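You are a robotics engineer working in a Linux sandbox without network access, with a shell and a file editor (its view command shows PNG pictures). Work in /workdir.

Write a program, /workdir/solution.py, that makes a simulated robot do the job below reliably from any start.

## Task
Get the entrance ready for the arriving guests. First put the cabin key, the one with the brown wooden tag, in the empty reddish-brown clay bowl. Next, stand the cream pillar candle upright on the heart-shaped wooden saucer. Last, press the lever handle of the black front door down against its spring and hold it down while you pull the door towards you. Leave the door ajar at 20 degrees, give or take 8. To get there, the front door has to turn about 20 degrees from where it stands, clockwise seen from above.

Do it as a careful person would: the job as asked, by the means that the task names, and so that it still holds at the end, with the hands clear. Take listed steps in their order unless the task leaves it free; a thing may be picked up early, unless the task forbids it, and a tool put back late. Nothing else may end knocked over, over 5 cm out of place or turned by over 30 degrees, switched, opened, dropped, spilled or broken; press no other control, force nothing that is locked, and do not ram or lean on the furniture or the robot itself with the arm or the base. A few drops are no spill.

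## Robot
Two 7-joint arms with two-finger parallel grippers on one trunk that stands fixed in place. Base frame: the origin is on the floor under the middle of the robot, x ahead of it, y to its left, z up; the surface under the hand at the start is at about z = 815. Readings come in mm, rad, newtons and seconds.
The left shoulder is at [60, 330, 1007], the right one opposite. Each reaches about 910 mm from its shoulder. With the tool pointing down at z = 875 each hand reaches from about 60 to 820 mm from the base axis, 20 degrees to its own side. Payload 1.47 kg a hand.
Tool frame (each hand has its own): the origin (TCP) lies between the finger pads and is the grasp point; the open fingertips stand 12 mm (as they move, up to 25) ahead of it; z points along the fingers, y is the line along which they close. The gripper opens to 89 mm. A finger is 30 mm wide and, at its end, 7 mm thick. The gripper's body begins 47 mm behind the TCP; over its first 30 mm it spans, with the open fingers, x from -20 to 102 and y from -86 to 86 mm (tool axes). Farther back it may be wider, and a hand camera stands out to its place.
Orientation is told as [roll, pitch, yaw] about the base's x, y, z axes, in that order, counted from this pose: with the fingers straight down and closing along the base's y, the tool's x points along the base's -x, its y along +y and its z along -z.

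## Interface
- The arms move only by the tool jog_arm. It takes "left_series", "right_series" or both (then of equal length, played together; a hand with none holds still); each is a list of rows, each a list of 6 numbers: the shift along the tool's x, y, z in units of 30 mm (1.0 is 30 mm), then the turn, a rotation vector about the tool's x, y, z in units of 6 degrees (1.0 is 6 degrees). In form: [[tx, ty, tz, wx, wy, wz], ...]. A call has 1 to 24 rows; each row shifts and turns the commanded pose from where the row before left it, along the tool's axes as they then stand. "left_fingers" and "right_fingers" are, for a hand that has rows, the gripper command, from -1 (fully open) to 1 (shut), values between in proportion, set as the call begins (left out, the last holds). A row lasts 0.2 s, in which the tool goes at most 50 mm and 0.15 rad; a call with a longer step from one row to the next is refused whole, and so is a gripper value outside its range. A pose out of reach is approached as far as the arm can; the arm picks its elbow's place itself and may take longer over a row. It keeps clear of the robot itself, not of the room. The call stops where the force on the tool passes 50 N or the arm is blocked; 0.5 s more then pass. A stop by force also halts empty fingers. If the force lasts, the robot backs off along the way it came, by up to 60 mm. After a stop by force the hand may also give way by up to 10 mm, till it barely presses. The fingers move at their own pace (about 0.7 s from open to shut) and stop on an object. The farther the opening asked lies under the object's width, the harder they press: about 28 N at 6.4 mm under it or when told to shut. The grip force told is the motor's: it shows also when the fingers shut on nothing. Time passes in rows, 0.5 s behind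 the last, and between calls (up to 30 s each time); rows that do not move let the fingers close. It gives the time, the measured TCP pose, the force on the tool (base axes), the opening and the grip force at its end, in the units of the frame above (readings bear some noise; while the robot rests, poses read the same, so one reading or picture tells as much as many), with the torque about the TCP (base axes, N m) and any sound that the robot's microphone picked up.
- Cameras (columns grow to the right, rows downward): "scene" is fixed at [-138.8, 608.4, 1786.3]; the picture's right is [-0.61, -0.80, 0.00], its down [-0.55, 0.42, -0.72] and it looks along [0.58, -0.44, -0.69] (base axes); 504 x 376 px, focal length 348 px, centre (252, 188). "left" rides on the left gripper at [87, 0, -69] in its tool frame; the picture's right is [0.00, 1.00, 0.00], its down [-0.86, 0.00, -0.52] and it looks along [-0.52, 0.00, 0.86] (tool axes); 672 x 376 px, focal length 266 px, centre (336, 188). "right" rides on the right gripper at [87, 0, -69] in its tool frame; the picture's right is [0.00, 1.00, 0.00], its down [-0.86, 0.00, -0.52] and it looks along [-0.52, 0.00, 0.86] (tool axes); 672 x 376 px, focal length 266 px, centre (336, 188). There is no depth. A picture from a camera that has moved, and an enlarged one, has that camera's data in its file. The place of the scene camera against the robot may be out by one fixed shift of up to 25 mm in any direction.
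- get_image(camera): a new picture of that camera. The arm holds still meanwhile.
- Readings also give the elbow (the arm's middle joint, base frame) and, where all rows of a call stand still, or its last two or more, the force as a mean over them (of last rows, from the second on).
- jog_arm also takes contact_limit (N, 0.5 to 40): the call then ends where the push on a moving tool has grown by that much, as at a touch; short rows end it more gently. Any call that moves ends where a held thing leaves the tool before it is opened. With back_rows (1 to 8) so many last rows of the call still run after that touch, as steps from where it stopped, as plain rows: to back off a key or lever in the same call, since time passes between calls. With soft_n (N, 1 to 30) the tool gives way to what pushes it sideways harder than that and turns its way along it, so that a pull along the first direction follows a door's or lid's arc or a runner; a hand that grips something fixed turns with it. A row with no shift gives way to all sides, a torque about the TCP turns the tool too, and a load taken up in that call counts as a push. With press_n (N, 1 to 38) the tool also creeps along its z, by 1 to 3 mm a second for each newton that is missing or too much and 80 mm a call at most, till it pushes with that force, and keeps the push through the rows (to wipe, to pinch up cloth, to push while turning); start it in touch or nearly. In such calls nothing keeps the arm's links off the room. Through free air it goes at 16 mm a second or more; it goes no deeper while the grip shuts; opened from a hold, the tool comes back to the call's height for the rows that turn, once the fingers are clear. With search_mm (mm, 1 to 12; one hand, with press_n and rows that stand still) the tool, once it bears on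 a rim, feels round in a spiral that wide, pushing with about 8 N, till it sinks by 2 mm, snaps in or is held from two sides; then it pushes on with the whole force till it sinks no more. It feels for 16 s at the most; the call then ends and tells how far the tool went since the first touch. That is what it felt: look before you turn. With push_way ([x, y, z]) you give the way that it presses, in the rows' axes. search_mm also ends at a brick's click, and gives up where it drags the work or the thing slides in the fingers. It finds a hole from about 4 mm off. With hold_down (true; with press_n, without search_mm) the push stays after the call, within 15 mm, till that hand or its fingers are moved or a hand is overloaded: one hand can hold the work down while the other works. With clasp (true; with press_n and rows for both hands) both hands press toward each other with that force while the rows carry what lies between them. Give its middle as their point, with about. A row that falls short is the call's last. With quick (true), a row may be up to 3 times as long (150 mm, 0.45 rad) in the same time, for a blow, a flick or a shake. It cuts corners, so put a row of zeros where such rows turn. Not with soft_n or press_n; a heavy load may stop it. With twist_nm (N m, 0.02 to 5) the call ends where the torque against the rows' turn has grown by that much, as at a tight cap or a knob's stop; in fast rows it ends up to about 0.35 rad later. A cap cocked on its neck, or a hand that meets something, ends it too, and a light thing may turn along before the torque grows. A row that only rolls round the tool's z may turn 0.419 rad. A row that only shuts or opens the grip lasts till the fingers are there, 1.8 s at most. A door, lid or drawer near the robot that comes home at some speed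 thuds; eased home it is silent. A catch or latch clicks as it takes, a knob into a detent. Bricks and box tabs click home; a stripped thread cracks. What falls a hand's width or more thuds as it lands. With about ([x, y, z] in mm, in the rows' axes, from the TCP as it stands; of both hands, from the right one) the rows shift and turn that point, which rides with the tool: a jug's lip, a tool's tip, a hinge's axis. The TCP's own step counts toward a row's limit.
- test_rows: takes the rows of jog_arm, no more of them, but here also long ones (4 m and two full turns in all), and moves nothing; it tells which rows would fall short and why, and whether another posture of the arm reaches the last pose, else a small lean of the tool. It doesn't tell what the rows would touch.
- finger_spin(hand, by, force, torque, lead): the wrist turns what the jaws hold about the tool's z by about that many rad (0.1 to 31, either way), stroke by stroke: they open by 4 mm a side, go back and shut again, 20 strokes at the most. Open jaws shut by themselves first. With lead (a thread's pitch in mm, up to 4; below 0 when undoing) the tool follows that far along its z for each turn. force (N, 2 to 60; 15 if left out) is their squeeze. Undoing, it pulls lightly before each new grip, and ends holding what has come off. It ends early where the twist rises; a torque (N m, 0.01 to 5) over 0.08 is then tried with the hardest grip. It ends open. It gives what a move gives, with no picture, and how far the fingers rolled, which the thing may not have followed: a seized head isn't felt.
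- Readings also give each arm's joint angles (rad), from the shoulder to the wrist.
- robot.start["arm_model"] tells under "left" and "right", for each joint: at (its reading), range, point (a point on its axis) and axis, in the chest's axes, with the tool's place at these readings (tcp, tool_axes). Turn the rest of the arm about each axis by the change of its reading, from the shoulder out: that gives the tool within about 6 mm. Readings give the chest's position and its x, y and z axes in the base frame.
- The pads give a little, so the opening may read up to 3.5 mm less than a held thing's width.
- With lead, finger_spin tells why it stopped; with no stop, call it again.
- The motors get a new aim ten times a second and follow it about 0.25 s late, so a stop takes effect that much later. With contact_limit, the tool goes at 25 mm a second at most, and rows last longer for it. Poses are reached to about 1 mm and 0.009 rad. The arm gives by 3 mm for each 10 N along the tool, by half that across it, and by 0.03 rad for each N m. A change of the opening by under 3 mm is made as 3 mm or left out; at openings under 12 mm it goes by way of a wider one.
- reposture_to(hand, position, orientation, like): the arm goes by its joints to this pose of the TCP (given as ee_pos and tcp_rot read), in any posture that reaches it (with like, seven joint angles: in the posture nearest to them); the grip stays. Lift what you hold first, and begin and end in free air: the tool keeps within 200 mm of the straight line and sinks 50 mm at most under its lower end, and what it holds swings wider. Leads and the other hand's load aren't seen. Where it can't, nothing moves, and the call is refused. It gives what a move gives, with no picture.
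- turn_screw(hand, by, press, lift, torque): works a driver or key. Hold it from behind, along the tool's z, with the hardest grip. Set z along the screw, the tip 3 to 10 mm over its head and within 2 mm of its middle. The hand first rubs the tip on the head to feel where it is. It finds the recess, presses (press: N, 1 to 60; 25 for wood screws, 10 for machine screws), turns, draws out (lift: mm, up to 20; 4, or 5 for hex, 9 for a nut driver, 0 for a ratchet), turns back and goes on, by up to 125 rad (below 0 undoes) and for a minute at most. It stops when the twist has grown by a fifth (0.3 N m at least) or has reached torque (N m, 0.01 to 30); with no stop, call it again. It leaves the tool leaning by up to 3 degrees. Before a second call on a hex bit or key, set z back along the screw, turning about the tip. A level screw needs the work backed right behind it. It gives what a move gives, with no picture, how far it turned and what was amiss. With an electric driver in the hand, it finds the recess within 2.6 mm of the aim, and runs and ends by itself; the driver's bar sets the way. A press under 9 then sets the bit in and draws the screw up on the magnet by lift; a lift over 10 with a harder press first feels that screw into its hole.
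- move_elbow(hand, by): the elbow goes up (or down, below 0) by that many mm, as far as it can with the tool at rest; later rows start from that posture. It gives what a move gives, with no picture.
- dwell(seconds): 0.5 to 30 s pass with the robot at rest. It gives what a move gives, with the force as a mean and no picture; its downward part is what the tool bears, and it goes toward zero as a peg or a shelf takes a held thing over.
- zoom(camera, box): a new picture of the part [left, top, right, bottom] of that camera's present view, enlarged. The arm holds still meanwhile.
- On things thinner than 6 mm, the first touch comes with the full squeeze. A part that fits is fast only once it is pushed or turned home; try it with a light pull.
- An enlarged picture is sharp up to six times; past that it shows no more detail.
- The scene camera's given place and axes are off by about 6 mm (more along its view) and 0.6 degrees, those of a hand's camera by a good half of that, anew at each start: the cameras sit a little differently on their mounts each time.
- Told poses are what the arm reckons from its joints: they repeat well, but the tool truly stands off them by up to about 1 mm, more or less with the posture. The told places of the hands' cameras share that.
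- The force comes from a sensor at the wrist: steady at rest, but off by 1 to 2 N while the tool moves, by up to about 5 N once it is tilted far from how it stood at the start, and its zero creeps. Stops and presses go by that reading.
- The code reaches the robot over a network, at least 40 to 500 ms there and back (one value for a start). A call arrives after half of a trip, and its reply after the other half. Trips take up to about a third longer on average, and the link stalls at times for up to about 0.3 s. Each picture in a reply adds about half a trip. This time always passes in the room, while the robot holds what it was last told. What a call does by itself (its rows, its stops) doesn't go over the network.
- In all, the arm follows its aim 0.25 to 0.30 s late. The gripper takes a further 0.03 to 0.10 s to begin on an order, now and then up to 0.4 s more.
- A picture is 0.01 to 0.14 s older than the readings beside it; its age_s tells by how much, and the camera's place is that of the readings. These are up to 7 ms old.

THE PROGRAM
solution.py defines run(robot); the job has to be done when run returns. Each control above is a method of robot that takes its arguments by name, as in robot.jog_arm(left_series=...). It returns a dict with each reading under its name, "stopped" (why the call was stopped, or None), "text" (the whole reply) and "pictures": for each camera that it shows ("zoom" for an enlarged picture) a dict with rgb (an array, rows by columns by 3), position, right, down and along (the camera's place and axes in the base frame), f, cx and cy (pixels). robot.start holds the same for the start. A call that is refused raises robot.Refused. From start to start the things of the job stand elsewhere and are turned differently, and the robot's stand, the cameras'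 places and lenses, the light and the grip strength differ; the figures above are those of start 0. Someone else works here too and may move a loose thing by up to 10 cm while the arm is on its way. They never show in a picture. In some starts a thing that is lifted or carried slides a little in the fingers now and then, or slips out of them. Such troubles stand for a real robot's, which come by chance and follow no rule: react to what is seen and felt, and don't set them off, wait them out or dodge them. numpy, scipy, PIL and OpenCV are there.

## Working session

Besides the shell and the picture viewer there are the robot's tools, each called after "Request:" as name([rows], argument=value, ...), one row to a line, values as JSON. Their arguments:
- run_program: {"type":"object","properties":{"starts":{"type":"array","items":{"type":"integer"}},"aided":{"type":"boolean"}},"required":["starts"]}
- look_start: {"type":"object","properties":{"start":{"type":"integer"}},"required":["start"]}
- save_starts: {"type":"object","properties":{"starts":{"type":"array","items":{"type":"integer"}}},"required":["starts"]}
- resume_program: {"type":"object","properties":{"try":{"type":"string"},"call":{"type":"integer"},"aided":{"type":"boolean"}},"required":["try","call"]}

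Start 0 reads:
t: 0.0
left_ee_pos: [325.5, 217.2, 1154.6]
left_tcp_rot: [0.004, 0.0, 0.0]
left_wrist_force: [0.0, 0.0, 0.0]
left_wrist_torque: [0.0, 0.0, 0.0]
left_grip_width: 88.7
left_gripper_force: 0.1
left_joint angles: [1.169, -0.686, -0.443, 2.009, -0.283, 1.765, -2.379]
left_elbow: [23.0, 476.1, 1264.0]
right_ee_pos: [380.0, -94.4, 1163.7]
right_tcp_rot: [-0.002, 0.0, 0.0]
right_wrist_force: [0.0, 0.0, 0.0]
right_wrist_torque: [0.0, 0.0, 0.0]
right_grip_width: 88.7
right_gripper_force: 0.0
right_joint angles: [0.752, -0.223, -0.098, 1.709, -0.023, 1.656, -2.487]
right_elbow: [52.9, -343.0, 1304.0]
chest position: [0.1, 0.2, 1007.1]
chest axes: [[1.0, 0.0, 0.0], [0.0, 1.0, 0.0], [0.0, 0.0, 1.0]]
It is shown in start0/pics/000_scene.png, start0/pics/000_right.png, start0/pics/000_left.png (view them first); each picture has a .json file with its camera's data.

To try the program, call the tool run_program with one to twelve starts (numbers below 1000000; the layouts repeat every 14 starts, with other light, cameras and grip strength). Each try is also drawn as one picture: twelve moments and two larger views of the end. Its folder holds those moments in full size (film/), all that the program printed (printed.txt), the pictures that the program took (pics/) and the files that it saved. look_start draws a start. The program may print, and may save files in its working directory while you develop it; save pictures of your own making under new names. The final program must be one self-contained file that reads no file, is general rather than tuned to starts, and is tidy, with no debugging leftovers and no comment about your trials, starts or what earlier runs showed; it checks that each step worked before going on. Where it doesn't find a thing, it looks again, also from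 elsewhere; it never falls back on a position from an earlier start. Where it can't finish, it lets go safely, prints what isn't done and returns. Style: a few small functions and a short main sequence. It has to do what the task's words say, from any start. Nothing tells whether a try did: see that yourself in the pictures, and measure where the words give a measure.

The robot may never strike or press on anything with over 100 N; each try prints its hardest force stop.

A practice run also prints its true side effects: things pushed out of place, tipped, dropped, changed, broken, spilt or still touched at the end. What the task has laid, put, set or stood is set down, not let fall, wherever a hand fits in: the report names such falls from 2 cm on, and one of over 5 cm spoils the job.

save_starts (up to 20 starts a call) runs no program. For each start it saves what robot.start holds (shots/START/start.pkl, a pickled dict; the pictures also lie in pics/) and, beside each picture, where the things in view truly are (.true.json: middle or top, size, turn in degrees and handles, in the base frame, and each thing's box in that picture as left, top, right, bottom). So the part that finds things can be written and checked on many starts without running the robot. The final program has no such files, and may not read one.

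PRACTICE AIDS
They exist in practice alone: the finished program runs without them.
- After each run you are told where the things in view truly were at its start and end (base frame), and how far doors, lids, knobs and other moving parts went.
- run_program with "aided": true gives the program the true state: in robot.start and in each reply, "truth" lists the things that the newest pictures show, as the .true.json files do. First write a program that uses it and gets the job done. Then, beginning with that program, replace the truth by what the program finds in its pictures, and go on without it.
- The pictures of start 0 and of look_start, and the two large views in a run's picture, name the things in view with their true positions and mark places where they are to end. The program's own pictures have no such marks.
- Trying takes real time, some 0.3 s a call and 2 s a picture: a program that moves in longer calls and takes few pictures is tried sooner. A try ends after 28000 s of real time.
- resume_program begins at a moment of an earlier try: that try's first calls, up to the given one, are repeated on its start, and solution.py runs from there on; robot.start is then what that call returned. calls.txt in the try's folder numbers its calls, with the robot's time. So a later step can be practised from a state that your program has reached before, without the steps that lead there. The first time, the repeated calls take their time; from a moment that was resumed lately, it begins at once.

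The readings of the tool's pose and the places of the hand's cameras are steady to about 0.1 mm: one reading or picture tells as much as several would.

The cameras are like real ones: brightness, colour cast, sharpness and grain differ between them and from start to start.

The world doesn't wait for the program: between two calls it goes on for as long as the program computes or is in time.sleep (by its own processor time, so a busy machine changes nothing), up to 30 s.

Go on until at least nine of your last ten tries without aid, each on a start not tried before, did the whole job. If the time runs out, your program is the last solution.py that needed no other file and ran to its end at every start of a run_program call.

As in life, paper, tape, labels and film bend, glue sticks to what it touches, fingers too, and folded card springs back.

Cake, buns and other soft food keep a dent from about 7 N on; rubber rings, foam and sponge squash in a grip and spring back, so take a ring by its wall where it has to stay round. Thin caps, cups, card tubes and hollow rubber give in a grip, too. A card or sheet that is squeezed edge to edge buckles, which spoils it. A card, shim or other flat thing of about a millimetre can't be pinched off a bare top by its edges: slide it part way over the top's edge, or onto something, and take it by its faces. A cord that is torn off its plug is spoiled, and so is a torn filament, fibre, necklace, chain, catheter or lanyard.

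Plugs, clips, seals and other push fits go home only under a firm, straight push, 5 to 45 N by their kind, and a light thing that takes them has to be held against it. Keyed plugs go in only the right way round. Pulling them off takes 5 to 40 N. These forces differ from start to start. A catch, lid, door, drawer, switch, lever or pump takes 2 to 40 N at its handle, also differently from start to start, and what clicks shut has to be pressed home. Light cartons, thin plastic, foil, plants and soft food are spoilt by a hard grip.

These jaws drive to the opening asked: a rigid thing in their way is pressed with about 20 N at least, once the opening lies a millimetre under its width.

```bash
cd /workdir; ls -laR . | head -50; cat start0/pics/*.json; nproc; free -g; python3 -c "import cv2, scipy, numpy; print(cv2.__version__, scipy.__version__, numpy.__version__)"; python3 --version
```

```text
.:
total 16
drwxr-xr-x  4 agent agent 4096 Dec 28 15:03 .
drwxr-xr-x 22 root  root  4096 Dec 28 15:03 ..
drwxr-xr-x  2 agent agent 4096 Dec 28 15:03 pics
drwxr-xr-x  3 agent agent 4096 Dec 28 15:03 start0

./pics:
total 8
drwxr-xr-x 2 agent agent 4096 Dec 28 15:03 .
drwxr-xr-x 4 agent agent 4096 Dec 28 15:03 ..

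./start0:
total 12
drwxr-xr-x 3 agent agent 4096 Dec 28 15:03 .
drwxr-xr-x 4 agent agent 4096 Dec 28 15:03 ..
drwxr-xr-x 2 agent agent 4096 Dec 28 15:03 pics

./start0/pics:
total 1068
drwxr-xr-x 2 agent agent   4096 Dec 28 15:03 .
drwxr-xr-x 3 agent agent   4096 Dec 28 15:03 ..
-rw-r--r-- 1 agent agent    194 Jan  1  1970 000_left.json
-rw-r--r-- 1 agent agent 369728 Jan  1  1970 000_left.png
-rw-r--r-- 1 agent agent    190 Jan  1  1970 000_right.json
-rw-r--r-- 1 agent agent 364728 Jan  1  1970 000_right.png
-rw-r--r-- 1 agent agent    195 Jan  1  1970 000_scene.json
-rw-r--r-- 1 agent agent 327856 Jan  1  1970 000_scene.png
{"position": [239.1, 216.7, 1223.5], "right": [-0.0005, 1.0, 0.0046], "down": [0.8563, -0.0019, 0.5165], "along": [0.5165, 0.0042, -0.8563], "f": 265.5, "cx": 336.0, "cy": 188.0, "age_s": 0.043}{"position": [293.4, -94.2, 1233.1], "right": [-0.0, 1.0, -0.0008], "down": [0.8566, 0.0005, 0.516], "along": [0.516, -0.0007, -0.8566], "f": 265.5, "cx": 336.0, "cy": 188.0, "age_s": 0.028}{"position": [-138.8, 608.4, 1786.3], "right": [-0.6053, -0.796, 0.0], "down": [-0.5494, 0.4178, -0.7236], "along": [0.576, -0.438, -0.6902], "f": 348.0, "cx": 252.0, "cy": 188.0, "age_s": 0.038}2
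               total        used        free      shared  buff/cache   available
Mem:               3           0           3           0           0           3
Swap:              0           0           0
4.12.0 1.16.1 2.3.5
Python 3.13.15
```

View /workdir/start0/pics/000_scene.png

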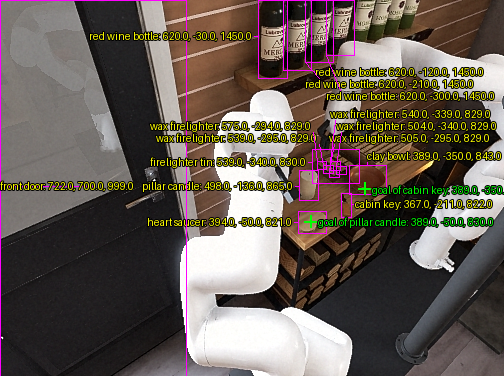

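View /workdir/start0/pics/000_right.png

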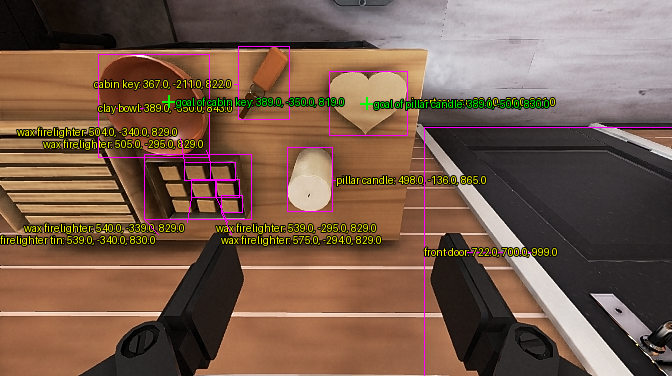

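View /workdir/start0/pics/000_left.png

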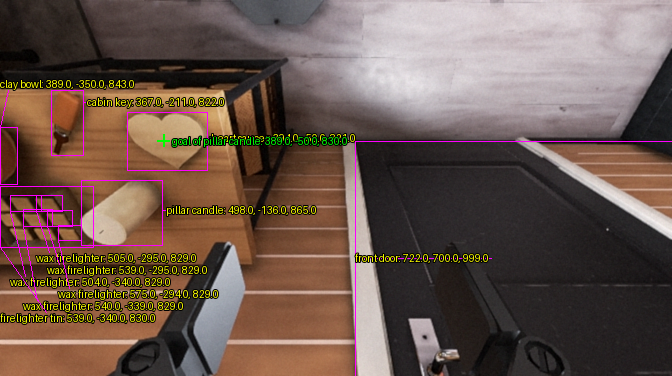

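Request:
save_starts(starts=[0,1,2,3,4,5,6,7,8,9,10,11,12,13,14,15,16,17,18,19])

```text
shots/0: start.pkl, pics/000_scene.true.json, pics/000_right.true.json, pics/000_left.true.json
shots/1: start.pkl, pics/000_scene.true.json, pics/000_right.true.json, pics/000_left.true.json
shots/2: start.pkl, pics/000_scene.true.json, pics/000_right.true.json, pics/000_left.true.json
shots/3: start.pkl, pics/000_scene.true.json, pics/000_right.true.json, pics/000_left.true.json
shots/4: start.pkl, pics/000_scene.true.json, pics/000_right.true.json, pics/000_left.true.json
shots/5: start.pkl, pics/000_scene.true.json, pics/000_right.true.json, pics/000_left.true.json
shots/6: start.pkl, pics/000_scene.true.json, pics/000_right.true.json, pics/000_left.true.json
shots/7: start.pkl, pics/000_scene.true.json, pics/000_right.true.json, pics/000_left.true.json
shots/8: start.pkl, pics/000_scene.true.json, pics/000_right.true.json, pics/000_left.true.json
shots/9: start.pkl, pics/000_scene.true.json, pics/000_right.true.json, pics/000_left.true.json
shots/10: start.pkl, pics/000_scene.true.json, pics/000_right.true.json, pics/000_left.true.json
shots/11: start.pkl, pics/000_scene.true.json, pics/000_right.true.json, pics/000_left.true.json
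shots/12: start.pkl, pics/000_scene.true.json, pics/000_right.true.json, pics/000_left.true.json
shots/13: start.pkl, pics/000_scene.true.json, pics/000_right.true.json, pics/000_left.true.json
shots/14: start.pkl, pics/000_scene.true.json, pics/000_right.true.json, pics/000_left.true.json
shots/15: start.pkl, pics/000_scene.true.json, pics/000_right.true.json, pics/000_left.true.json
shots/16: start.pkl, pics/000_scene.true.json, pics/000_right.true.json, pics/000_left.true.json
shots/17: start.pkl, pics/000_scene.true.json, pics/000_right.true.json, pics/000_left.true.json
shots/18: start.pkl, pics/000_scene.true.json, pics/000_right.true.json, pics/000_left.true.json
shots/19: start.pkl, pics/000_scene.true.json, pics/000_right.true.json, pics/000_left.true.json
```

```bash
cd /workdir; ls shots/0 shots/0/pics; cat shots/0/pics/000_scene.true.json; echo; cat shots/0/pics/000_right.true.json; echo; python3 -c "
import pickle
d=pickle.load(open('shots/0/start.pkl','rb'))
for k,v in d.items():
    if k=='pictures':
        for c,p in v.items(): print(c,{a:(b.shape if a=='rgb' else b) for a,b in p.items()})
    else: print(k,repr(v))
"
```

```text
shots/0:
pics
start.pkl

shots/0/pics:
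000_left.json
000_left.png
000_left.true.json
000_right.json
000_right.png
000_right.true.json
000_scene.json
000_scene.png
000_scene.true.json
{"time_s": 0.0, "things": [{"name": "cabin key", "centre": [367.0, -211.0, 822.0], "size": [120.0, 28.0, 14.0], "yaw": -39.0, "tilt": 0, "foot_top_z": [815.0, 829.0], "box": [341, 193, 351, 217]}, {"name": "clay bowl", "top": [389.0, -350.0, 819.0], "size": [61.0, 61.0], "yaw": 90.0}, {"name": "pillar candle", "centre": [498.0, -136.0, 865.0], "size": [64.0, 64.0, 100.0], "yaw": 104.0, "tilt": 0, "foot_top_z": [815.0, 915.0], "box": [299, 170, 318, 200]}, {"name": "heart saucer", "centre": [394.0, -50.0, 821.0], "size": [116.0, 95.0, 12.0], "yaw": 90.0, "tilt": 0, "foot_top_z": [815.0, 827.0], "box": [298, 211, 326, 233]}, {"name": "front door", "centre": [722.0, 700.0, 999.0], "handles": [[642.0, 428.0, 978.0]], "moves": "turns", "axis": [0.0, 0.0, -1.0], "pivot": [698.0, 1092.0, 1000.0], "now": 0.0, "shut_open": [0.0, 100.0], "box": [0, 0, 186, 376]}, {"name": "red wine bottle", "centre": [620.0, -120.0, 1450.0], "size": [74.0, 74.0, 300.0], "yaw": -94.0, "tilt": 0, "foot_top_z": [1300.0, 1600.0], "box": [283, 0, 311, 70]}, {"name": "red wine bottle", "centre": [620.0, -30.0, 1450.0], "size": [74.0, 74.0, 300.0], "yaw": -94.0, "tilt": 0, "foot_top_z": [1300.0, 1600.0], "box": [258, 0, 287, 78]}, {"name": "red wine bottle", "centre": [620.0, -210.0, 1450.0], "size": [74.0, 74.0, 300.0], "yaw": -102.0, "tilt": 0, "foot_top_z": [1300.0, 1600.0], "box": [305, 0, 333, 62]}, {"name": "red wine bottle", "centre": [620.0, -300.0, 1450.0], "size": [74.0, 74.0, 300.0], "yaw": -96.0, "tilt": 0, "foot_top_z": [1300.0, 1600.0], "box": [326, 0, 354, 55]}, {"name": "wax firelighter", "centre": [505.0, -295.0, 829.0], "size": [32.0, 28.0, 20.0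], "yaw": -89.0, "tilt": 0, "foot_top_z": [819.0, 839.0], "box": [329, 170, 339, 177]}, {"name": "clay bowl", "centre": [389.0, -350.0, 843.0], "size": [140.0, 133.0, 56.0], "yaw": 90.0, "tilt": 0, "foot_top_z": [815.0, 871.0], "box": [349, 165, 386, 194]}, {"name": "wax firelighter", "centre": [539.0, -295.0, 829.0], "size": [32.0, 28.0, 20.0], "yaw": -91.0, "tilt": 0, "foot_top_z": [819.0, 839.0], "box": [323, 165, 333, 173]}, {"name": "wax firelighter", "centre": [504.0, -340.0, 829.0], "size": [32.0, 28.0, 20.0], "yaw": -91.0, "tilt": 0, "foot_top_z": [819.0, 839.0], "box": [336, 166, 346, 174]}, {"name": "wax firelighter", "centre": [575.0, -294.0, 829.0], "size": [32.0, 28.0, 20.0], "yaw": -92.0, "tilt": 0, "foot_top_z": [819.0, 839.0], "box": [317, 161, 326, 169]}, {"name": "wax firelighter", "centre": [540.0, -339.0, 829.0], "size": [32.0, 28.0, 20.0], "yaw": -89.0, "tilt": 0, "foot_top_z": [819.0, 839.0], "box": [330, 161, 340, 170]}, {"name": "firelighter tin", "centre": [539.0, -340.0, 830.0], "size": [150.0, 120.0, 30.0], "yaw": -90.0, "tilt": 0, "foot_top_z": [815.0, 845.0], "box": [312, 149, 359, 183]}]}
{"time_s": 0.0, "things": [{"name": "cabin key", "centre": [367.0, -211.0, 822.0], "size": [120.0, 28.0, 14.0], "yaw": -39.0, "tilt": 0, "foot_top_z": [815.0, 829.0], "box": [238, 46, 289, 119]}, {"name": "clay bowl", "top": [389.0, -350.0, 819.0], "size": [61.0, 61.0], "yaw": 90.0}, {"name": "pillar candle", "centre": [498.0, -136.0, 865.0], "size": [64.0, 64.0, 100.0], "yaw": 104.0, "tilt": 0, "foot_top_z": [815.0, 915.0], "box": [287, 147, 332, 211]}, {"name": "heart saucer", "centre": [394.0, -50.0, 821.0], "size": [116.0, 95.0, 12.0], "yaw": 90.0, "tilt": 0, "foot_top_z": [815.0, 827.0], "box": [329, 71, 407, 135]}, {"name": "front door", "centre": [722.0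, 700.0, 999.0], "handles": [[642.0, 428.0, 978.0]], "moves": "turns", "axis": [0.0, 0.0, -1.0], "pivot": [698.0, 1092.0, 1000.0], "now": 0.0, "shut_open": [0.0, 100.0], "box": [424, 127, 672, 376]}, {"name": "red wine bottle", "centre": [620.0, -120.0, 1450.0], "size": [74.0, 74.0, 300.0], "yaw": -94.0, "tilt": 0, "foot_top_z": [1300.0, 1600.0]}, {"name": "red wine bottle", "centre": [620.0, -30.0, 1450.0], "size": [74.0, 74.0, 300.0], "yaw": -94.0, "tilt": 0, "foot_top_z": [1300.0, 1600.0]}, {"name": "red wine bottle", "centre": [620.0, -210.0, 1450.0], "size": [74.0, 74.0, 300.0], "yaw": -102.0, "tilt": 0, "foot_top_z": [1300.0, 1600.0]}, {"name": "red wine bottle", "centre": [620.0, -300.0, 1450.0], "size": [74.0, 74.0, 300.0], "yaw": -96.0, "tilt": 0, "foot_top_z": [1300.0, 1600.0]}, {"name": "wax firelighter", "centre": [505.0, -295.0, 829.0], "size": [32.0, 28.0, 20.0], "yaw": -89.0, "tilt": 0, "foot_top_z": [819.0, 839.0], "box": [210, 162, 235, 180]}, {"name": "clay bowl", "centre": [389.0, -350.0, 843.0], "size": [140.0, 133.0, 56.0], "yaw": 90.0, "tilt": 0, "foot_top_z": [815.0, 871.0], "box": [98, 54, 209, 157]}, {"name": "wax firelighter", "centre": [539.0, -295.0, 829.0], "size": [32.0, 28.0, 20.0], "yaw": -91.0, "tilt": 0, "foot_top_z": [819.0, 839.0], "box": [216, 179, 239, 197]}, {"name": "wax firelighter", "centre": [504.0, -340.0, 829.0], "size": [32.0, 28.0, 20.0], "yaw": -91.0, "tilt": 0, "foot_top_z": [819.0, 839.0], "box": [184, 162, 210, 180]}, {"name": "wax firelighter", "centre": [575.0, -294.0, 829.0], "size": [32.0, 28.0, 20.0], "yaw": -92.0, "tilt": 0, "foot_top_z": [819.0, 839.0], "box": [221, 195, 242, 212]}, {"name": "wax firelighter", "centre": [540.0, -339.0, 829.0], "size": [32.0, 28.0, 20.0], "yaw": -89.0, "tilt": 0, "foot_top_z": [819.0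, 839.0], "box": [191, 179, 215, 197]}, {"name": "firelighter tin", "centre": [539.0, -340.0, 830.0], "size": [150.0, 120.0, 30.0], "yaw": -90.0, "tilt": 0, "foot_top_z": [815.0, 845.0], "box": [144, 154, 251, 219]}]}
stopped None
text 't: 0.0\nleft_ee_pos: [325.5, 217.2, 1154.6]\nleft_tcp_rot: [0.004, 0.0, 0.0]\nleft_wrist_force: [0.0, 0.0, 0.0]\nleft_wrist_torque: [0.0, 0.0, 0.0]\nleft_grip_width: 88.7\nleft_gripper_force: 0.1\nleft_joint angles: [1.169, -0.686, -0.443, 2.009, -0.283, 1.765, -2.379]\nleft_elbow: [23.0, 476.1, 1264.0]\nright_ee_pos: [380.0, -94.4, 1163.7]\nright_tcp_rot: [-0.002, 0.0, 0.0]\nright_wrist_force: [0.0, 0.0, 0.0]\nright_wrist_torque: [0.0, 0.0, 0.0]\nright_grip_width: 88.7\nright_gripper_force: 0.0\nright_joint angles: [0.752, -0.223, -0.098, 1.709, -0.023, 1.656, -2.487]\nright_elbow: [52.9, -343.0, 1304.0]\nchest position: [0.1, 0.2, 1007.1]\nchest axes: [[1.0, 0.0, 0.0], [0.0, 1.0, 0.0], [0.0, 0.0, 1.0]]'
t 0.0
left_ee_pos [325.5, 217.2, 1154.6]
left_tcp_rot [0.004, 0.0, 0.0]
left_wrist_force [0.0, 0.0, 0.0]
left_wrist_torque [0.0, 0.0, 0.0]
left_grip_width 88.7
left_gripper_force 0.1
left_joint angles [1.169, -0.686, -0.443, 2.009, -0.283, 1.765, -2.379]
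left_elbow [23.0, 476.1, 1264.0]
right_ee_pos [380.0, -94.4, 1163.7]
right_tcp_rot [-0.002, 0.0, 0.0]
right_wrist_force [0.0, 0.0, 0.0]
right_wrist_torque [0.0, 0.0, 0.0]
right_grip_width 88.7
right_gripper_force 0.0
right_joint angles [0.752, -0.223, -0.098, 1.709, -0.023, 1.656, -2.487]
right_elbow [52.9, -343.0, 1304.0]
chest position [0.1, 0.2, 1007.1]
chest axes [[1.0, 0.0, 0.0], [0.0, 1.0, 0.0], [0.0, 0.0, 1.0]]
scene {'position': array([-138.8,  608.4, 1786.3]), 'right': array([-0.6053, -0.796 ,  0.    ]), 'down': array([-0.5494,  0.4178, -0.7236]), 'along': array([ 0.576 , -0.438 , -0.6902]), 'f': 348.0, 'cx': 252.0, 'cy': 188.0, 'age_s': 0.038, 'rgb': (376, 504, 3)}
right {'position': array([ 293.4,  -94.2, 1233.1]), 'right': array([-0.e+00,  1.e+00, -8.e-04]), 'down': array([8.566e-01, 5.000e-04, 5.160e-01]), 'along': array([ 5.160e-01, -7.000e-04, -8.566e-01]), 'f': 265.5, 'cx': 336.0, 'cy': 188.0, 'age_s': 0.028, 'rgb': (376, 672, 3)}
left {'position': array([ 239.1,  216.7, 1223.5]), 'right': array([-5.0e-04,  1.0e+00,  4.6e-03]), 'down': array([ 0.8563, -0.0019,  0.5165]), 'along': array([ 0.5165,  0.0042, -0.8563]), 'f': 265.5, 'cx': 336.0, 'cy': 188.0, 'age_s': 0.043, 'rgb': (376, 672, 3)}
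arm_model {'left': {'at': [1.16989, -0.68522, -0.44401, 2.00905, -0.28362, 1.76383, -2.37871], 'range': [[-3.05433, 3.05433], [-2.02458, 2.05949], [-3.05433, 3.05433], [-0.05236, 3.15905], [-3.05433, 3.05433], [-1.65806, 3.10669], [-3.05433, 3.05433]], 'point': [[60.0, 330.0, 0.0], [60.0, 330.0, 0.0], [-12.4, 500.7, 226.9], [22.7, 475.7, 256.9], [270.5, 268.6, 394.7], [270.5, 268.6, 394.7], [325.5, 216.5, 297.5]], 'axis': [[0.0, 0.0, -1.0], [0.9207, 0.3902, 0.0], [0.2469, -0.5827, -0.7743], [0.7017, 0.6586, -0.2718], [-0.71, 0.6784, -0.189], [0.6904, 0.7234, 0.003], [0.0, -0.0041, 1.0]], 'slides': [False, False, False, False, False, False, False], 'tcp': [325.5, 217.2, 147.7], 'tool_axes': [[-1.0, -0.0007, -0.0001], [-0.0007, 1.0, 0.0041], [0.0, 0.0041, -1.0]]}, 'right': {'at': [0.75189, -0.2227, -0.09704, 1.70798, -0.02217, 1.65667, -2.48675], 'range': [[-3.05433, 3.05433], [-2.02458, 2.05949], [-3.05433, 3.05433], [-0.05236, 3.15905], [-3.05433, 3.05433], [-1.65806, 3.10669], [-3.05433, 3.05433]], 'point': [[60.0, -330.0, 0.0], [60.0, -330.0, 0.0], [12.7, -374.2, 285.8], [53.4, -343.1, 297.3], [319.8, -140.4, 403.4], [319.8, -140.4, 403.4], [380.0, -94.2, 306.3]], 'axis': [[0.0, 0.0, 1.0], [-0.683, 0.7304, 0.0], [-0.1613, -0.1508, 0.9753], [-0.6109, 0.7915, 0.0214], [0.7899, 0.6074, 0.0844], [-0.6095, 0.7928, -0.0007], [-0.0006, -0.0014, -1.0]], 'slides': [False, False, False, False, False, False, False], 'tcp': [379.9, -94.4, 156.5], 'tool_axes': [[-1.0, -0.0005, 0.0006], [-0.0005, 1.0, -0.0014], [-0.0006, -0.0014, -1.0]]}}
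```

```bash
cd /workdir; cat > tr.py <<'E'
import json,pickle,sys
def truth(s):
    out={}
    for c in ['scene','right','left']:
        for t in json.load(open(f'shots/{s}/pics/000_{c}.true.json'))['things']:
            t=dict(t); t.pop('box',None)
            out[json.dumps(t)]=t
    return list(out.values())
def start(s): return pickle.load(open(f'shots/{s}/start.pkl','rb'))
if __name__=='__main__':
    for s in range(20):
        d=start(s)
        print('==',s,d['left_ee_pos'],d['right_ee_pos'],d['pictures']['scene']['position'],d['chest position'])
        oth=[]
        for t in truth(s):
            if t['name'] in('cabin key','clay bowl','pillar candle','heart saucer'):
                print('  ',t['name'],t.get('centre',t.get('top')),t['size'],t['yaw'],t.get('tilt'))
            elif t['name']=='front door': print('  door',t['centre'],t['handles'],t['pivot'],t['axis'],t['now'])
            else: oth.append(t['name'])
        print('  ',set(oth))
E
python3 tr.py
python3 -c "
import cv2,numpy as np
for c,sc in (('scene',1),('right',.75),('left',.75)):
    ims=[cv2.imread(f'shots/{s}/pics/000_{c}.png') for s in range(16)]
    ims=[cv2.putText(cv2.resize(i,None,fx=sc,fy=sc,interpolation=cv2.INTER_AREA),str(k),(5,20),0,.7,(0,255,255),2) for k,i in enumerate(ims)]
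    cv2.imwrite(f'/tmp/m_{c}.jpg',np.vstack([np.hstack(ims[i:i+4]) for i in range(0,16,4)]))
"
```

```text
== 0 [325.5, 217.2, 1154.6] [380.0, -94.4, 1163.7] [-138.8  608.4 1786.3] [0.1, 0.2, 1007.1]
   cabin key [367.0, -211.0, 822.0] [120.0, 28.0, 14.0] -39.0 0
   clay bowl [389.0, -350.0, 819.0] [61.0, 61.0] 90.0 None
   pillar candle [498.0, -136.0, 865.0] [64.0, 64.0, 100.0] 104.0 0
   heart saucer [394.0, -50.0, 821.0] [116.0, 95.0, 12.0] 90.0 0
  door [722.0, 700.0, 999.0] [[642.0, 428.0, 978.0]] [698.0, 1092.0, 1000.0] [0.0, 0.0, -1.0] 0.0
   clay bowl [389.0, -350.0, 843.0] [140.0, 133.0, 56.0] 90.0 0
   {'red wine bottle', 'firelighter tin', 'wax firelighter'}
== 1 [350.1, 174.7, 1161.4] [368.2, -133.9, 1205.7] [-265.7  809.8 2045.7] [-0.1, 0.1, 1006.8]
   cabin key [365.0, -210.0, 822.0] [120.0, 28.0, 14.0] 132.0 0
   clay bowl [430.0, -393.0, 819.0] [61.0, 61.0] 90.0 None
   pillar candle [490.0, -257.0, 865.0] [64.0, 64.0, 100.0] 10.0 0
   heart saucer [400.0, -61.0, 821.0] [116.0, 95.0, 12.0] 127.0 0
  door [722.0, 700.0, 999.0] [[642.0, 428.0, 978.0]] [698.0, 1092.0, 1000.0] [0.0, 0.0, -1.0] 0.0
   {'red wine bottle', 'white wine bottle'}
== 2 [385.5, 255.9, 1116.5] [317.4, -44.8, 1162.6] [  82.6  954.1 1665.7] [0.1, -0.1, 1007.0]
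   cabin key [380.0, -221.0, 822.0] [120.0, 28.0, 14.0] 90.0 0
   clay bowl [430.0, -371.0, 819.0] [61.0, 61.0] 90.0 None
   pillar candle [466.0, -233.0, 865.0] [64.0, 64.0, 100.0] -111.0 0
   heart saucer [387.0, -41.0, 821.0] [116.0, 95.0, 12.0] -57.0 0
  door [722.0, 750.0, 999.0] [[642.0, 478.0, 978.0]] [698.0, 1142.0, 1000.0] [0.0, 0.0, -1.0] 0.0
   {'red wine bottle', 'front door lever'}
== 3 [333.7, 203.7, 1204.4] [319.2, -29.8, 1158.2] [-576.4  902.8 2286. ] [0.0, -0.0, 1007.0]
   cabin key [380.0, -156.0, 822.0] [120.0, 28.0, 14.0] 90.0 0
   clay bowl [430.0, -306.0, 819.0] [61.0, 61.0] 90.0 None
   pillar candle [497.0, -142.0, 865.0] [64.0, 64.0, 100.0] 94.0 0
   heart saucer [489.0, -23.0, 821.0] [116.0, 95.0, 12.0] 64.0 0
  door [722.0, 700.0, 999.0] [[642.0, 428.0, 978.0]] [698.0, 1092.0, 1000.0] [0.0, 0.0, -1.0] 0.0
   clay bowl [430.0, -306.0, 843.0] [140.0, 133.0, 56.0] 90.0 0
   {'red wine bottle'}
== 4 [337.5, 199.0, 1158.7] [383.9, -77.1, 1113.9] [  30.6 1302.3 1730.1] [0.1, -0.1, 1007.0]
   cabin key [341.0, -200.0, 822.0] [120.0, 28.0, 14.0] 90.0 0
   clay bowl [391.0, -350.0, 819.0] [61.0, 61.0] 90.0 None
   pillar candle [438.0, -145.0, 865.0] [64.0, 64.0, 100.0] 109.0 0
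   heart saucer [443.0, -35.0, 821.0] [116.0, 95.0, 12.0] 173.0 0
  door [722.0, 700.0, 999.0] [[642.0, 428.0, 978.0]] [698.0, 1092.0, 1000.0] [0.0, 0.0, -1.0] 0.0
   clay bowl [391.0, -350.0, 843.0] [140.0, 133.0, 56.0] 90.0 0
   {'red wine bottle', 'firelighter tin', 'wax firelighter'}
== 5 [384.9, 257.1, 1109.0] [385.1, -71.0, 1176.8] [-120.3  809.3 2128.8] [-0.1, 0.1, 1006.8]
   cabin key [380.0, -239.0, 822.0] [120.0, 28.0, 14.0] 90.0 0
   clay bowl [430.0, -389.0, 819.0] [61.0, 61.0] 90.0 None
   pillar candle [454.0, -220.0, 865.0] [64.0, 64.0, 100.0] 36.0 0
   heart saucer [473.0, -35.0, 821.0] [116.0, 95.0, 12.0] 25.0 0
  door [722.0, 700.0, 999.0] [[642.0, 428.0, 978.0]] [698.0, 1092.0, 1000.0] [0.0, 0.0, -1.0] 0.0
   {'red wine bottle', 'front door lever'}
== 6 [392.7, 244.8, 1113.1] [317.0, -41.3, 1177.4] [-428.3  926.8 1813.3] [-0.0, -0.2, 1007.0]
   cabin key [394.0, -136.0, 822.0] [120.0, 28.0, 14.0] 3.0 0
   clay bowl [430.0, -379.0, 819.0] [61.0, 61.0] 90.0 None
   pillar candle [345.0, -239.0, 865.0] [64.0, 64.0, 100.0] 174.0 0
   heart saucer [448.0, -25.0, 821.0] [116.0, 95.0, 12.0] -77.0 0
  door [722.0, 700.0, 999.0] [[642.0, 428.0, 978.0]] [698.0, 1092.0, 1000.0] [0.0, 0.0, -1.0] 0.0
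   {'red wine bottle', 'front door lever'}
== 7 [349.0, 176.2, 1167.6] [364.9, -143.2, 1117.5] [ 131.5 1660.  1949.6] [-0.0, 0.0, 1007.0]
   cabin key [394.0, -245.0, 822.0] [120.0, 28.0, 14.0] 63.0 0
   clay bowl [382.0, -438.0, 819.0] [61.0, 61.0] 161.0 None
   pillar candle [494.0, -257.0, 865.0] [64.0, 64.0, 100.0] 44.0 0
   heart saucer [385.0, -27.0, 821.0] [116.0, 95.0, 12.0] 50.0 0
  door [722.0, 700.0, 999.0] [[642.0, 428.0, 978.0]] [698.0, 1092.0, 1000.0] [0.0, 0.0, -1.0] 0.0
   clay bowl [382.0, -438.0, 843.0] [140.0, 133.0, 56.0] 161.0 0
   {'red wine bottle', 'wax firelighter'}
== 8 [360.6, 154.2, 1185.7] [380.7, -94.4, 1185.5] [ 152.7  952.9 1567.3] [-0.2, 0.1, 1007.0]
   cabin key [375.0, -256.0, 822.0] [120.0, 28.0, 14.0] -159.0 0
   clay bowl [371.0, -415.0, 819.0] [61.0, 61.0] 95.0 None
   pillar candle [495.0, -268.0, 865.0] [64.0, 64.0, 100.0] 131.0 0
   heart saucer [423.0, -88.0, 821.0] [116.0, 95.0, 12.0] 17.0 0
  door [722.0, 650.0, 999.0] [[642.0, 378.0, 978.0]] [698.0, 1042.0, 1000.0] [0.0, 0.0, -1.0] 0.0
   {'red wine bottle', 'front door lever'}
== 9 [350.5, 175.3, 1213.4] [358.7, -158.1, 1138.9] [ 447.3 -597.6 1848.2] [-0.2, -0.0, 1007.2]
   cabin key [430.0, -318.0, 822.0] [120.0, 28.0, 14.0] 90.0 0
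   clay bowl [480.0, -468.0, 819.0] [61.0, 61.0] 90.0 None
   pillar candle [528.0, -322.0, 865.0] [64.0, 64.0, 100.0] -153.0 0
   heart saucer [533.0, -139.0, 821.0] [116.0, 95.0, 12.0] 14.0 0
  door [772.0, 650.0, 999.0] [[692.0, 378.0, 978.0]] [748.0, 1042.0, 1000.0] [0.0, 0.0, -1.0] 0.0
   clay bowl [480.0, -468.0, 843.0] [140.0, 133.0, 56.0] 90.0 0
   {'red wine bottle'}
== 10 [340.5, 192.8, 1169.9] [372.0, -124.7, 1199.6] [ 251.5 -737.8 2089.6] [-0.1, -0.0, 1007.1]
   cabin key [407.0, -264.0, 822.0] [120.0, 28.0, 14.0] -170.0 0
   clay bowl [386.0, -381.0, 819.0] [61.0, 61.0] 170.0 None
   pillar candle [369.0, -119.0, 865.0] [64.0, 64.0, 100.0] 133.0 0
   heart saucer [492.0, -122.0, 821.0] [116.0, 95.0, 12.0] -93.0 0
  door [722.0, 650.0, 999.0] [[642.0, 378.0, 978.0]] [698.0, 1042.0, 1000.0] [0.0, 0.0, -1.0] 0.0
   clay bowl [386.0, -381.0, 843.0] [140.0, 133.0, 56.0] 170.0 0
   {'red wine bottle', 'front door lever'}
== 11 [432.1, 327.9, 1130.1] [374.9, -113.0, 1180.6] [ 368.  -596.8 1772.8] [-0.1, 0.1, 1006.8]
   cabin key [444.0, -126.0, 822.0] [120.0, 28.0, 14.0] 166.0 0
   clay bowl [452.0, -381.0, 819.0] [61.0, 61.0] -88.0 None
   pillar candle [495.0, -239.0, 865.0] [64.0, 64.0, 100.0] 111.0 0
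   heart saucer [500.0, -3.0, 821.0] [116.0, 95.0, 12.0] 11.0 0
  door [772.0, 750.0, 999.0] [[692.0, 478.0, 978.0]] [748.0, 1142.0, 1000.0] [0.0, 0.0, -1.0] 0.0
   clay bowl [452.0, -381.0, 843.0] [140.0, 133.0, 56.0] -88.0 0
   {'red wine bottle', 'front door lever'}
== 12 [338.4, 197.7, 1112.9] [376.9, -104.7, 1140.7] [ 251.8 -679.  2156.1] [0.1, -0.1, 1007.0]
   cabin key [365.0, -118.0, 822.0] [120.0, 28.0, 14.0] -117.0 0
   clay bowl [430.0, -395.0, 819.0] [61.0, 61.0] 90.0 None
   pillar candle [403.0, -251.0, 865.0] [64.0, 64.0, 100.0] -89.0 0
   heart saucer [468.0, -46.0, 821.0] [116.0, 95.0, 12.0] -91.0 0
  door [722.0, 700.0, 999.0] [[642.0, 428.0, 978.0]] [698.0, 1092.0, 1000.0] [0.0, 0.0, -1.0] 0.0
   clay bowl [430.0, -395.0, 843.0] [140.0, 133.0, 56.0] 90.0 0
   {'red wine bottle', 'front door lever', 'wax firelighter'}
== 13 [337.2, 199.4, 1162.8] [385.6, -66.4, 1134.5] [ 141.6 1264.  1734.6] [-0.1, 0.0, 1006.9]
   cabin key [382.0, -217.0, 822.0] [120.0, 28.0, 14.0] -148.0 0
   clay bowl [389.0, -400.0, 819.0] [61.0, 61.0] 90.0 None
   pillar candle [505.0, -75.0, 865.0] [64.0, 64.0, 100.0] 12.0 0
   heart saucer [378.0, -88.0, 821.0] [116.0, 95.0, 12.0] -148.0 0
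  door [722.0, 650.0, 999.0] [[642.0, 378.0, 978.0]] [698.0, 1042.0, 1000.0] [0.0, 0.0, -1.0] 0.0
   clay bowl [389.0, -400.0, 843.0] [140.0, 133.0, 56.0] 90.0 0
   {'red wine bottle', 'front door lever', 'wax firelighter'}
== 14 [340.6, 193.4, 1137.3] [379.9, -95.7, 1198.2] [-441.6  848.8 1880.9] [-0.1, 0.1, 1007.1]
   cabin key [367.0, -211.0, 822.0] [120.0, 28.0, 14.0] -39.0 0
   clay bowl [389.0, -350.0, 819.0] [61.0, 61.0] 90.0 None
   pillar candle [498.0, -136.0, 865.0] [64.0, 64.0, 100.0] 104.0 0
   heart saucer [394.0, -50.0, 821.0] [116.0, 95.0, 12.0] 90.0 0
  door [722.0, 700.0, 999.0] [[642.0, 428.0, 978.0]] [698.0, 1092.0, 1000.0] [0.0, 0.0, -1.0] 0.0
   clay bowl [389.0, -350.0, 843.0] [140.0, 133.0, 56.0] 90.0 0
   {'red wine bottle', 'wax firelighter'}
== 15 [345.5, 184.5, 1206.2] [378.4, -99.9, 1149.7] [ 287.7 -785.2 2073. ] [0.0, -0.2, 1007.0]
   cabin key [365.0, -210.0, 822.0] [120.0, 28.0, 14.0] 132.0 0
   clay bowl [430.0, -393.0, 819.0] [61.0, 61.0] 90.0 None
   pillar candle [490.0, -257.0, 865.0] [64.0, 64.0, 100.0] 10.0 0
   heart saucer [400.0, -61.0, 821.0] [116.0, 95.0, 12.0] 127.0 0
  door [722.0, 700.0, 999.0] [[642.0, 428.0, 978.0]] [698.0, 1092.0, 1000.0] [0.0, 0.0, -1.0] 0.0
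   clay bowl [430.0, -393.0, 843.0] [140.0, 133.0, 56.0] 90.0 0
   {'red wine bottle', 'wax firelighter'}
== 16 [340.4, 194.0, 1141.6] [386.8, -60.7, 1153.1] [ 223.2 -735.4 2090.5] [-0.1, 0.2, 1007.1]
   cabin key [380.0, -221.0, 822.0] [120.0, 28.0, 14.0] 90.0 0
   clay bowl [430.0, -371.0, 819.0] [61.0, 61.0] 90.0 None
   pillar candle [466.0, -233.0, 865.0] [64.0, 64.0, 100.0] -111.0 0
   heart saucer [387.0, -41.0, 821.0] [116.0, 95.0, 12.0] -57.0 0
  door [722.0, 750.0, 999.0] [[642.0, 478.0, 978.0]] [698.0, 1142.0, 1000.0] [0.0, 0.0, -1.0] 0.0
   clay bowl [430.0, -371.0, 843.0] [140.0, 133.0, 56.0] 90.0 0
   {'red wine bottle', 'wax firelighter'}
== 17 [387.0, 255.2, 1114.4] [382.9, -83.5, 1170.2] [ 549.6  949.  1678.4] [-0.0, 0.1, 1006.9]
   cabin key [380.0, -156.0, 822.0] [120.0, 28.0, 14.0] 90.0 0
   clay bowl [430.0, -306.0, 819.0] [61.0, 61.0] 90.0 None
   pillar candle [497.0, -142.0, 865.0] [64.0, 64.0, 100.0] 94.0 0
   heart saucer [489.0, -23.0, 821.0] [116.0, 95.0, 12.0] 64.0 0
  door [722.0, 700.0, 999.0] [[642.0, 428.0, 978.0]] [698.0, 1092.0, 1000.0] [0.0, 0.0, -1.0] 0.0
   clay bowl [430.0, -306.0, 843.0] [140.0, 133.0, 56.0] 90.0 0
   {'red wine bottle', 'wax firelighter', 'front door lever'}
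== 18 [344.7, 186.2, 1142.4] [383.9, -76.5, 1163.3] [  70.9  681.7 1864. ] [0.0, -0.0, 1006.9]
   cabin key [341.0, -200.0, 822.0] [120.0, 28.0, 14.0] 90.0 0
   clay bowl [391.0, -350.0, 819.0] [61.0, 61.0] 90.0 None
   pillar candle [438.0, -145.0, 865.0] [64.0, 64.0, 100.0] 108.0 0
   heart saucer [443.0, -35.0, 821.0] [116.0, 95.0, 12.0] 173.0 0
  door [722.0, 700.0, 999.0] [[642.0, 428.0, 978.0]] [698.0, 1092.0, 1000.0] [0.0, 0.0, -1.0] 0.0
   clay bowl [391.0, -350.0, 843.0] [140.0, 133.0, 56.0] 90.0 0
   {'red wine bottle', 'wax firelighter'}
== 19 [323.6, 220.6, 1197.6] [367.3, -135.4, 1212.8] [ 262.6 1006.5 1599.9] [0.0, 0.1, 1006.8]
   cabin key [380.0, -239.0, 822.0] [120.0, 28.0, 14.0] 90.0 0
   clay bowl [430.0, -389.0, 819.0] [61.0, 61.0] 90.0 None
   pillar candle [454.0, -220.0, 865.0] [64.0, 64.0, 100.0] 36.0 0
   heart saucer [473.0, -35.0, 821.0] [116.0, 95.0, 12.0] 25.0 0
  door [722.0, 700.0, 999.0] [[642.0, 428.0, 978.0]] [698.0, 1092.0, 1000.0] [0.0, 0.0, -1.0] 0.0
   set()
```

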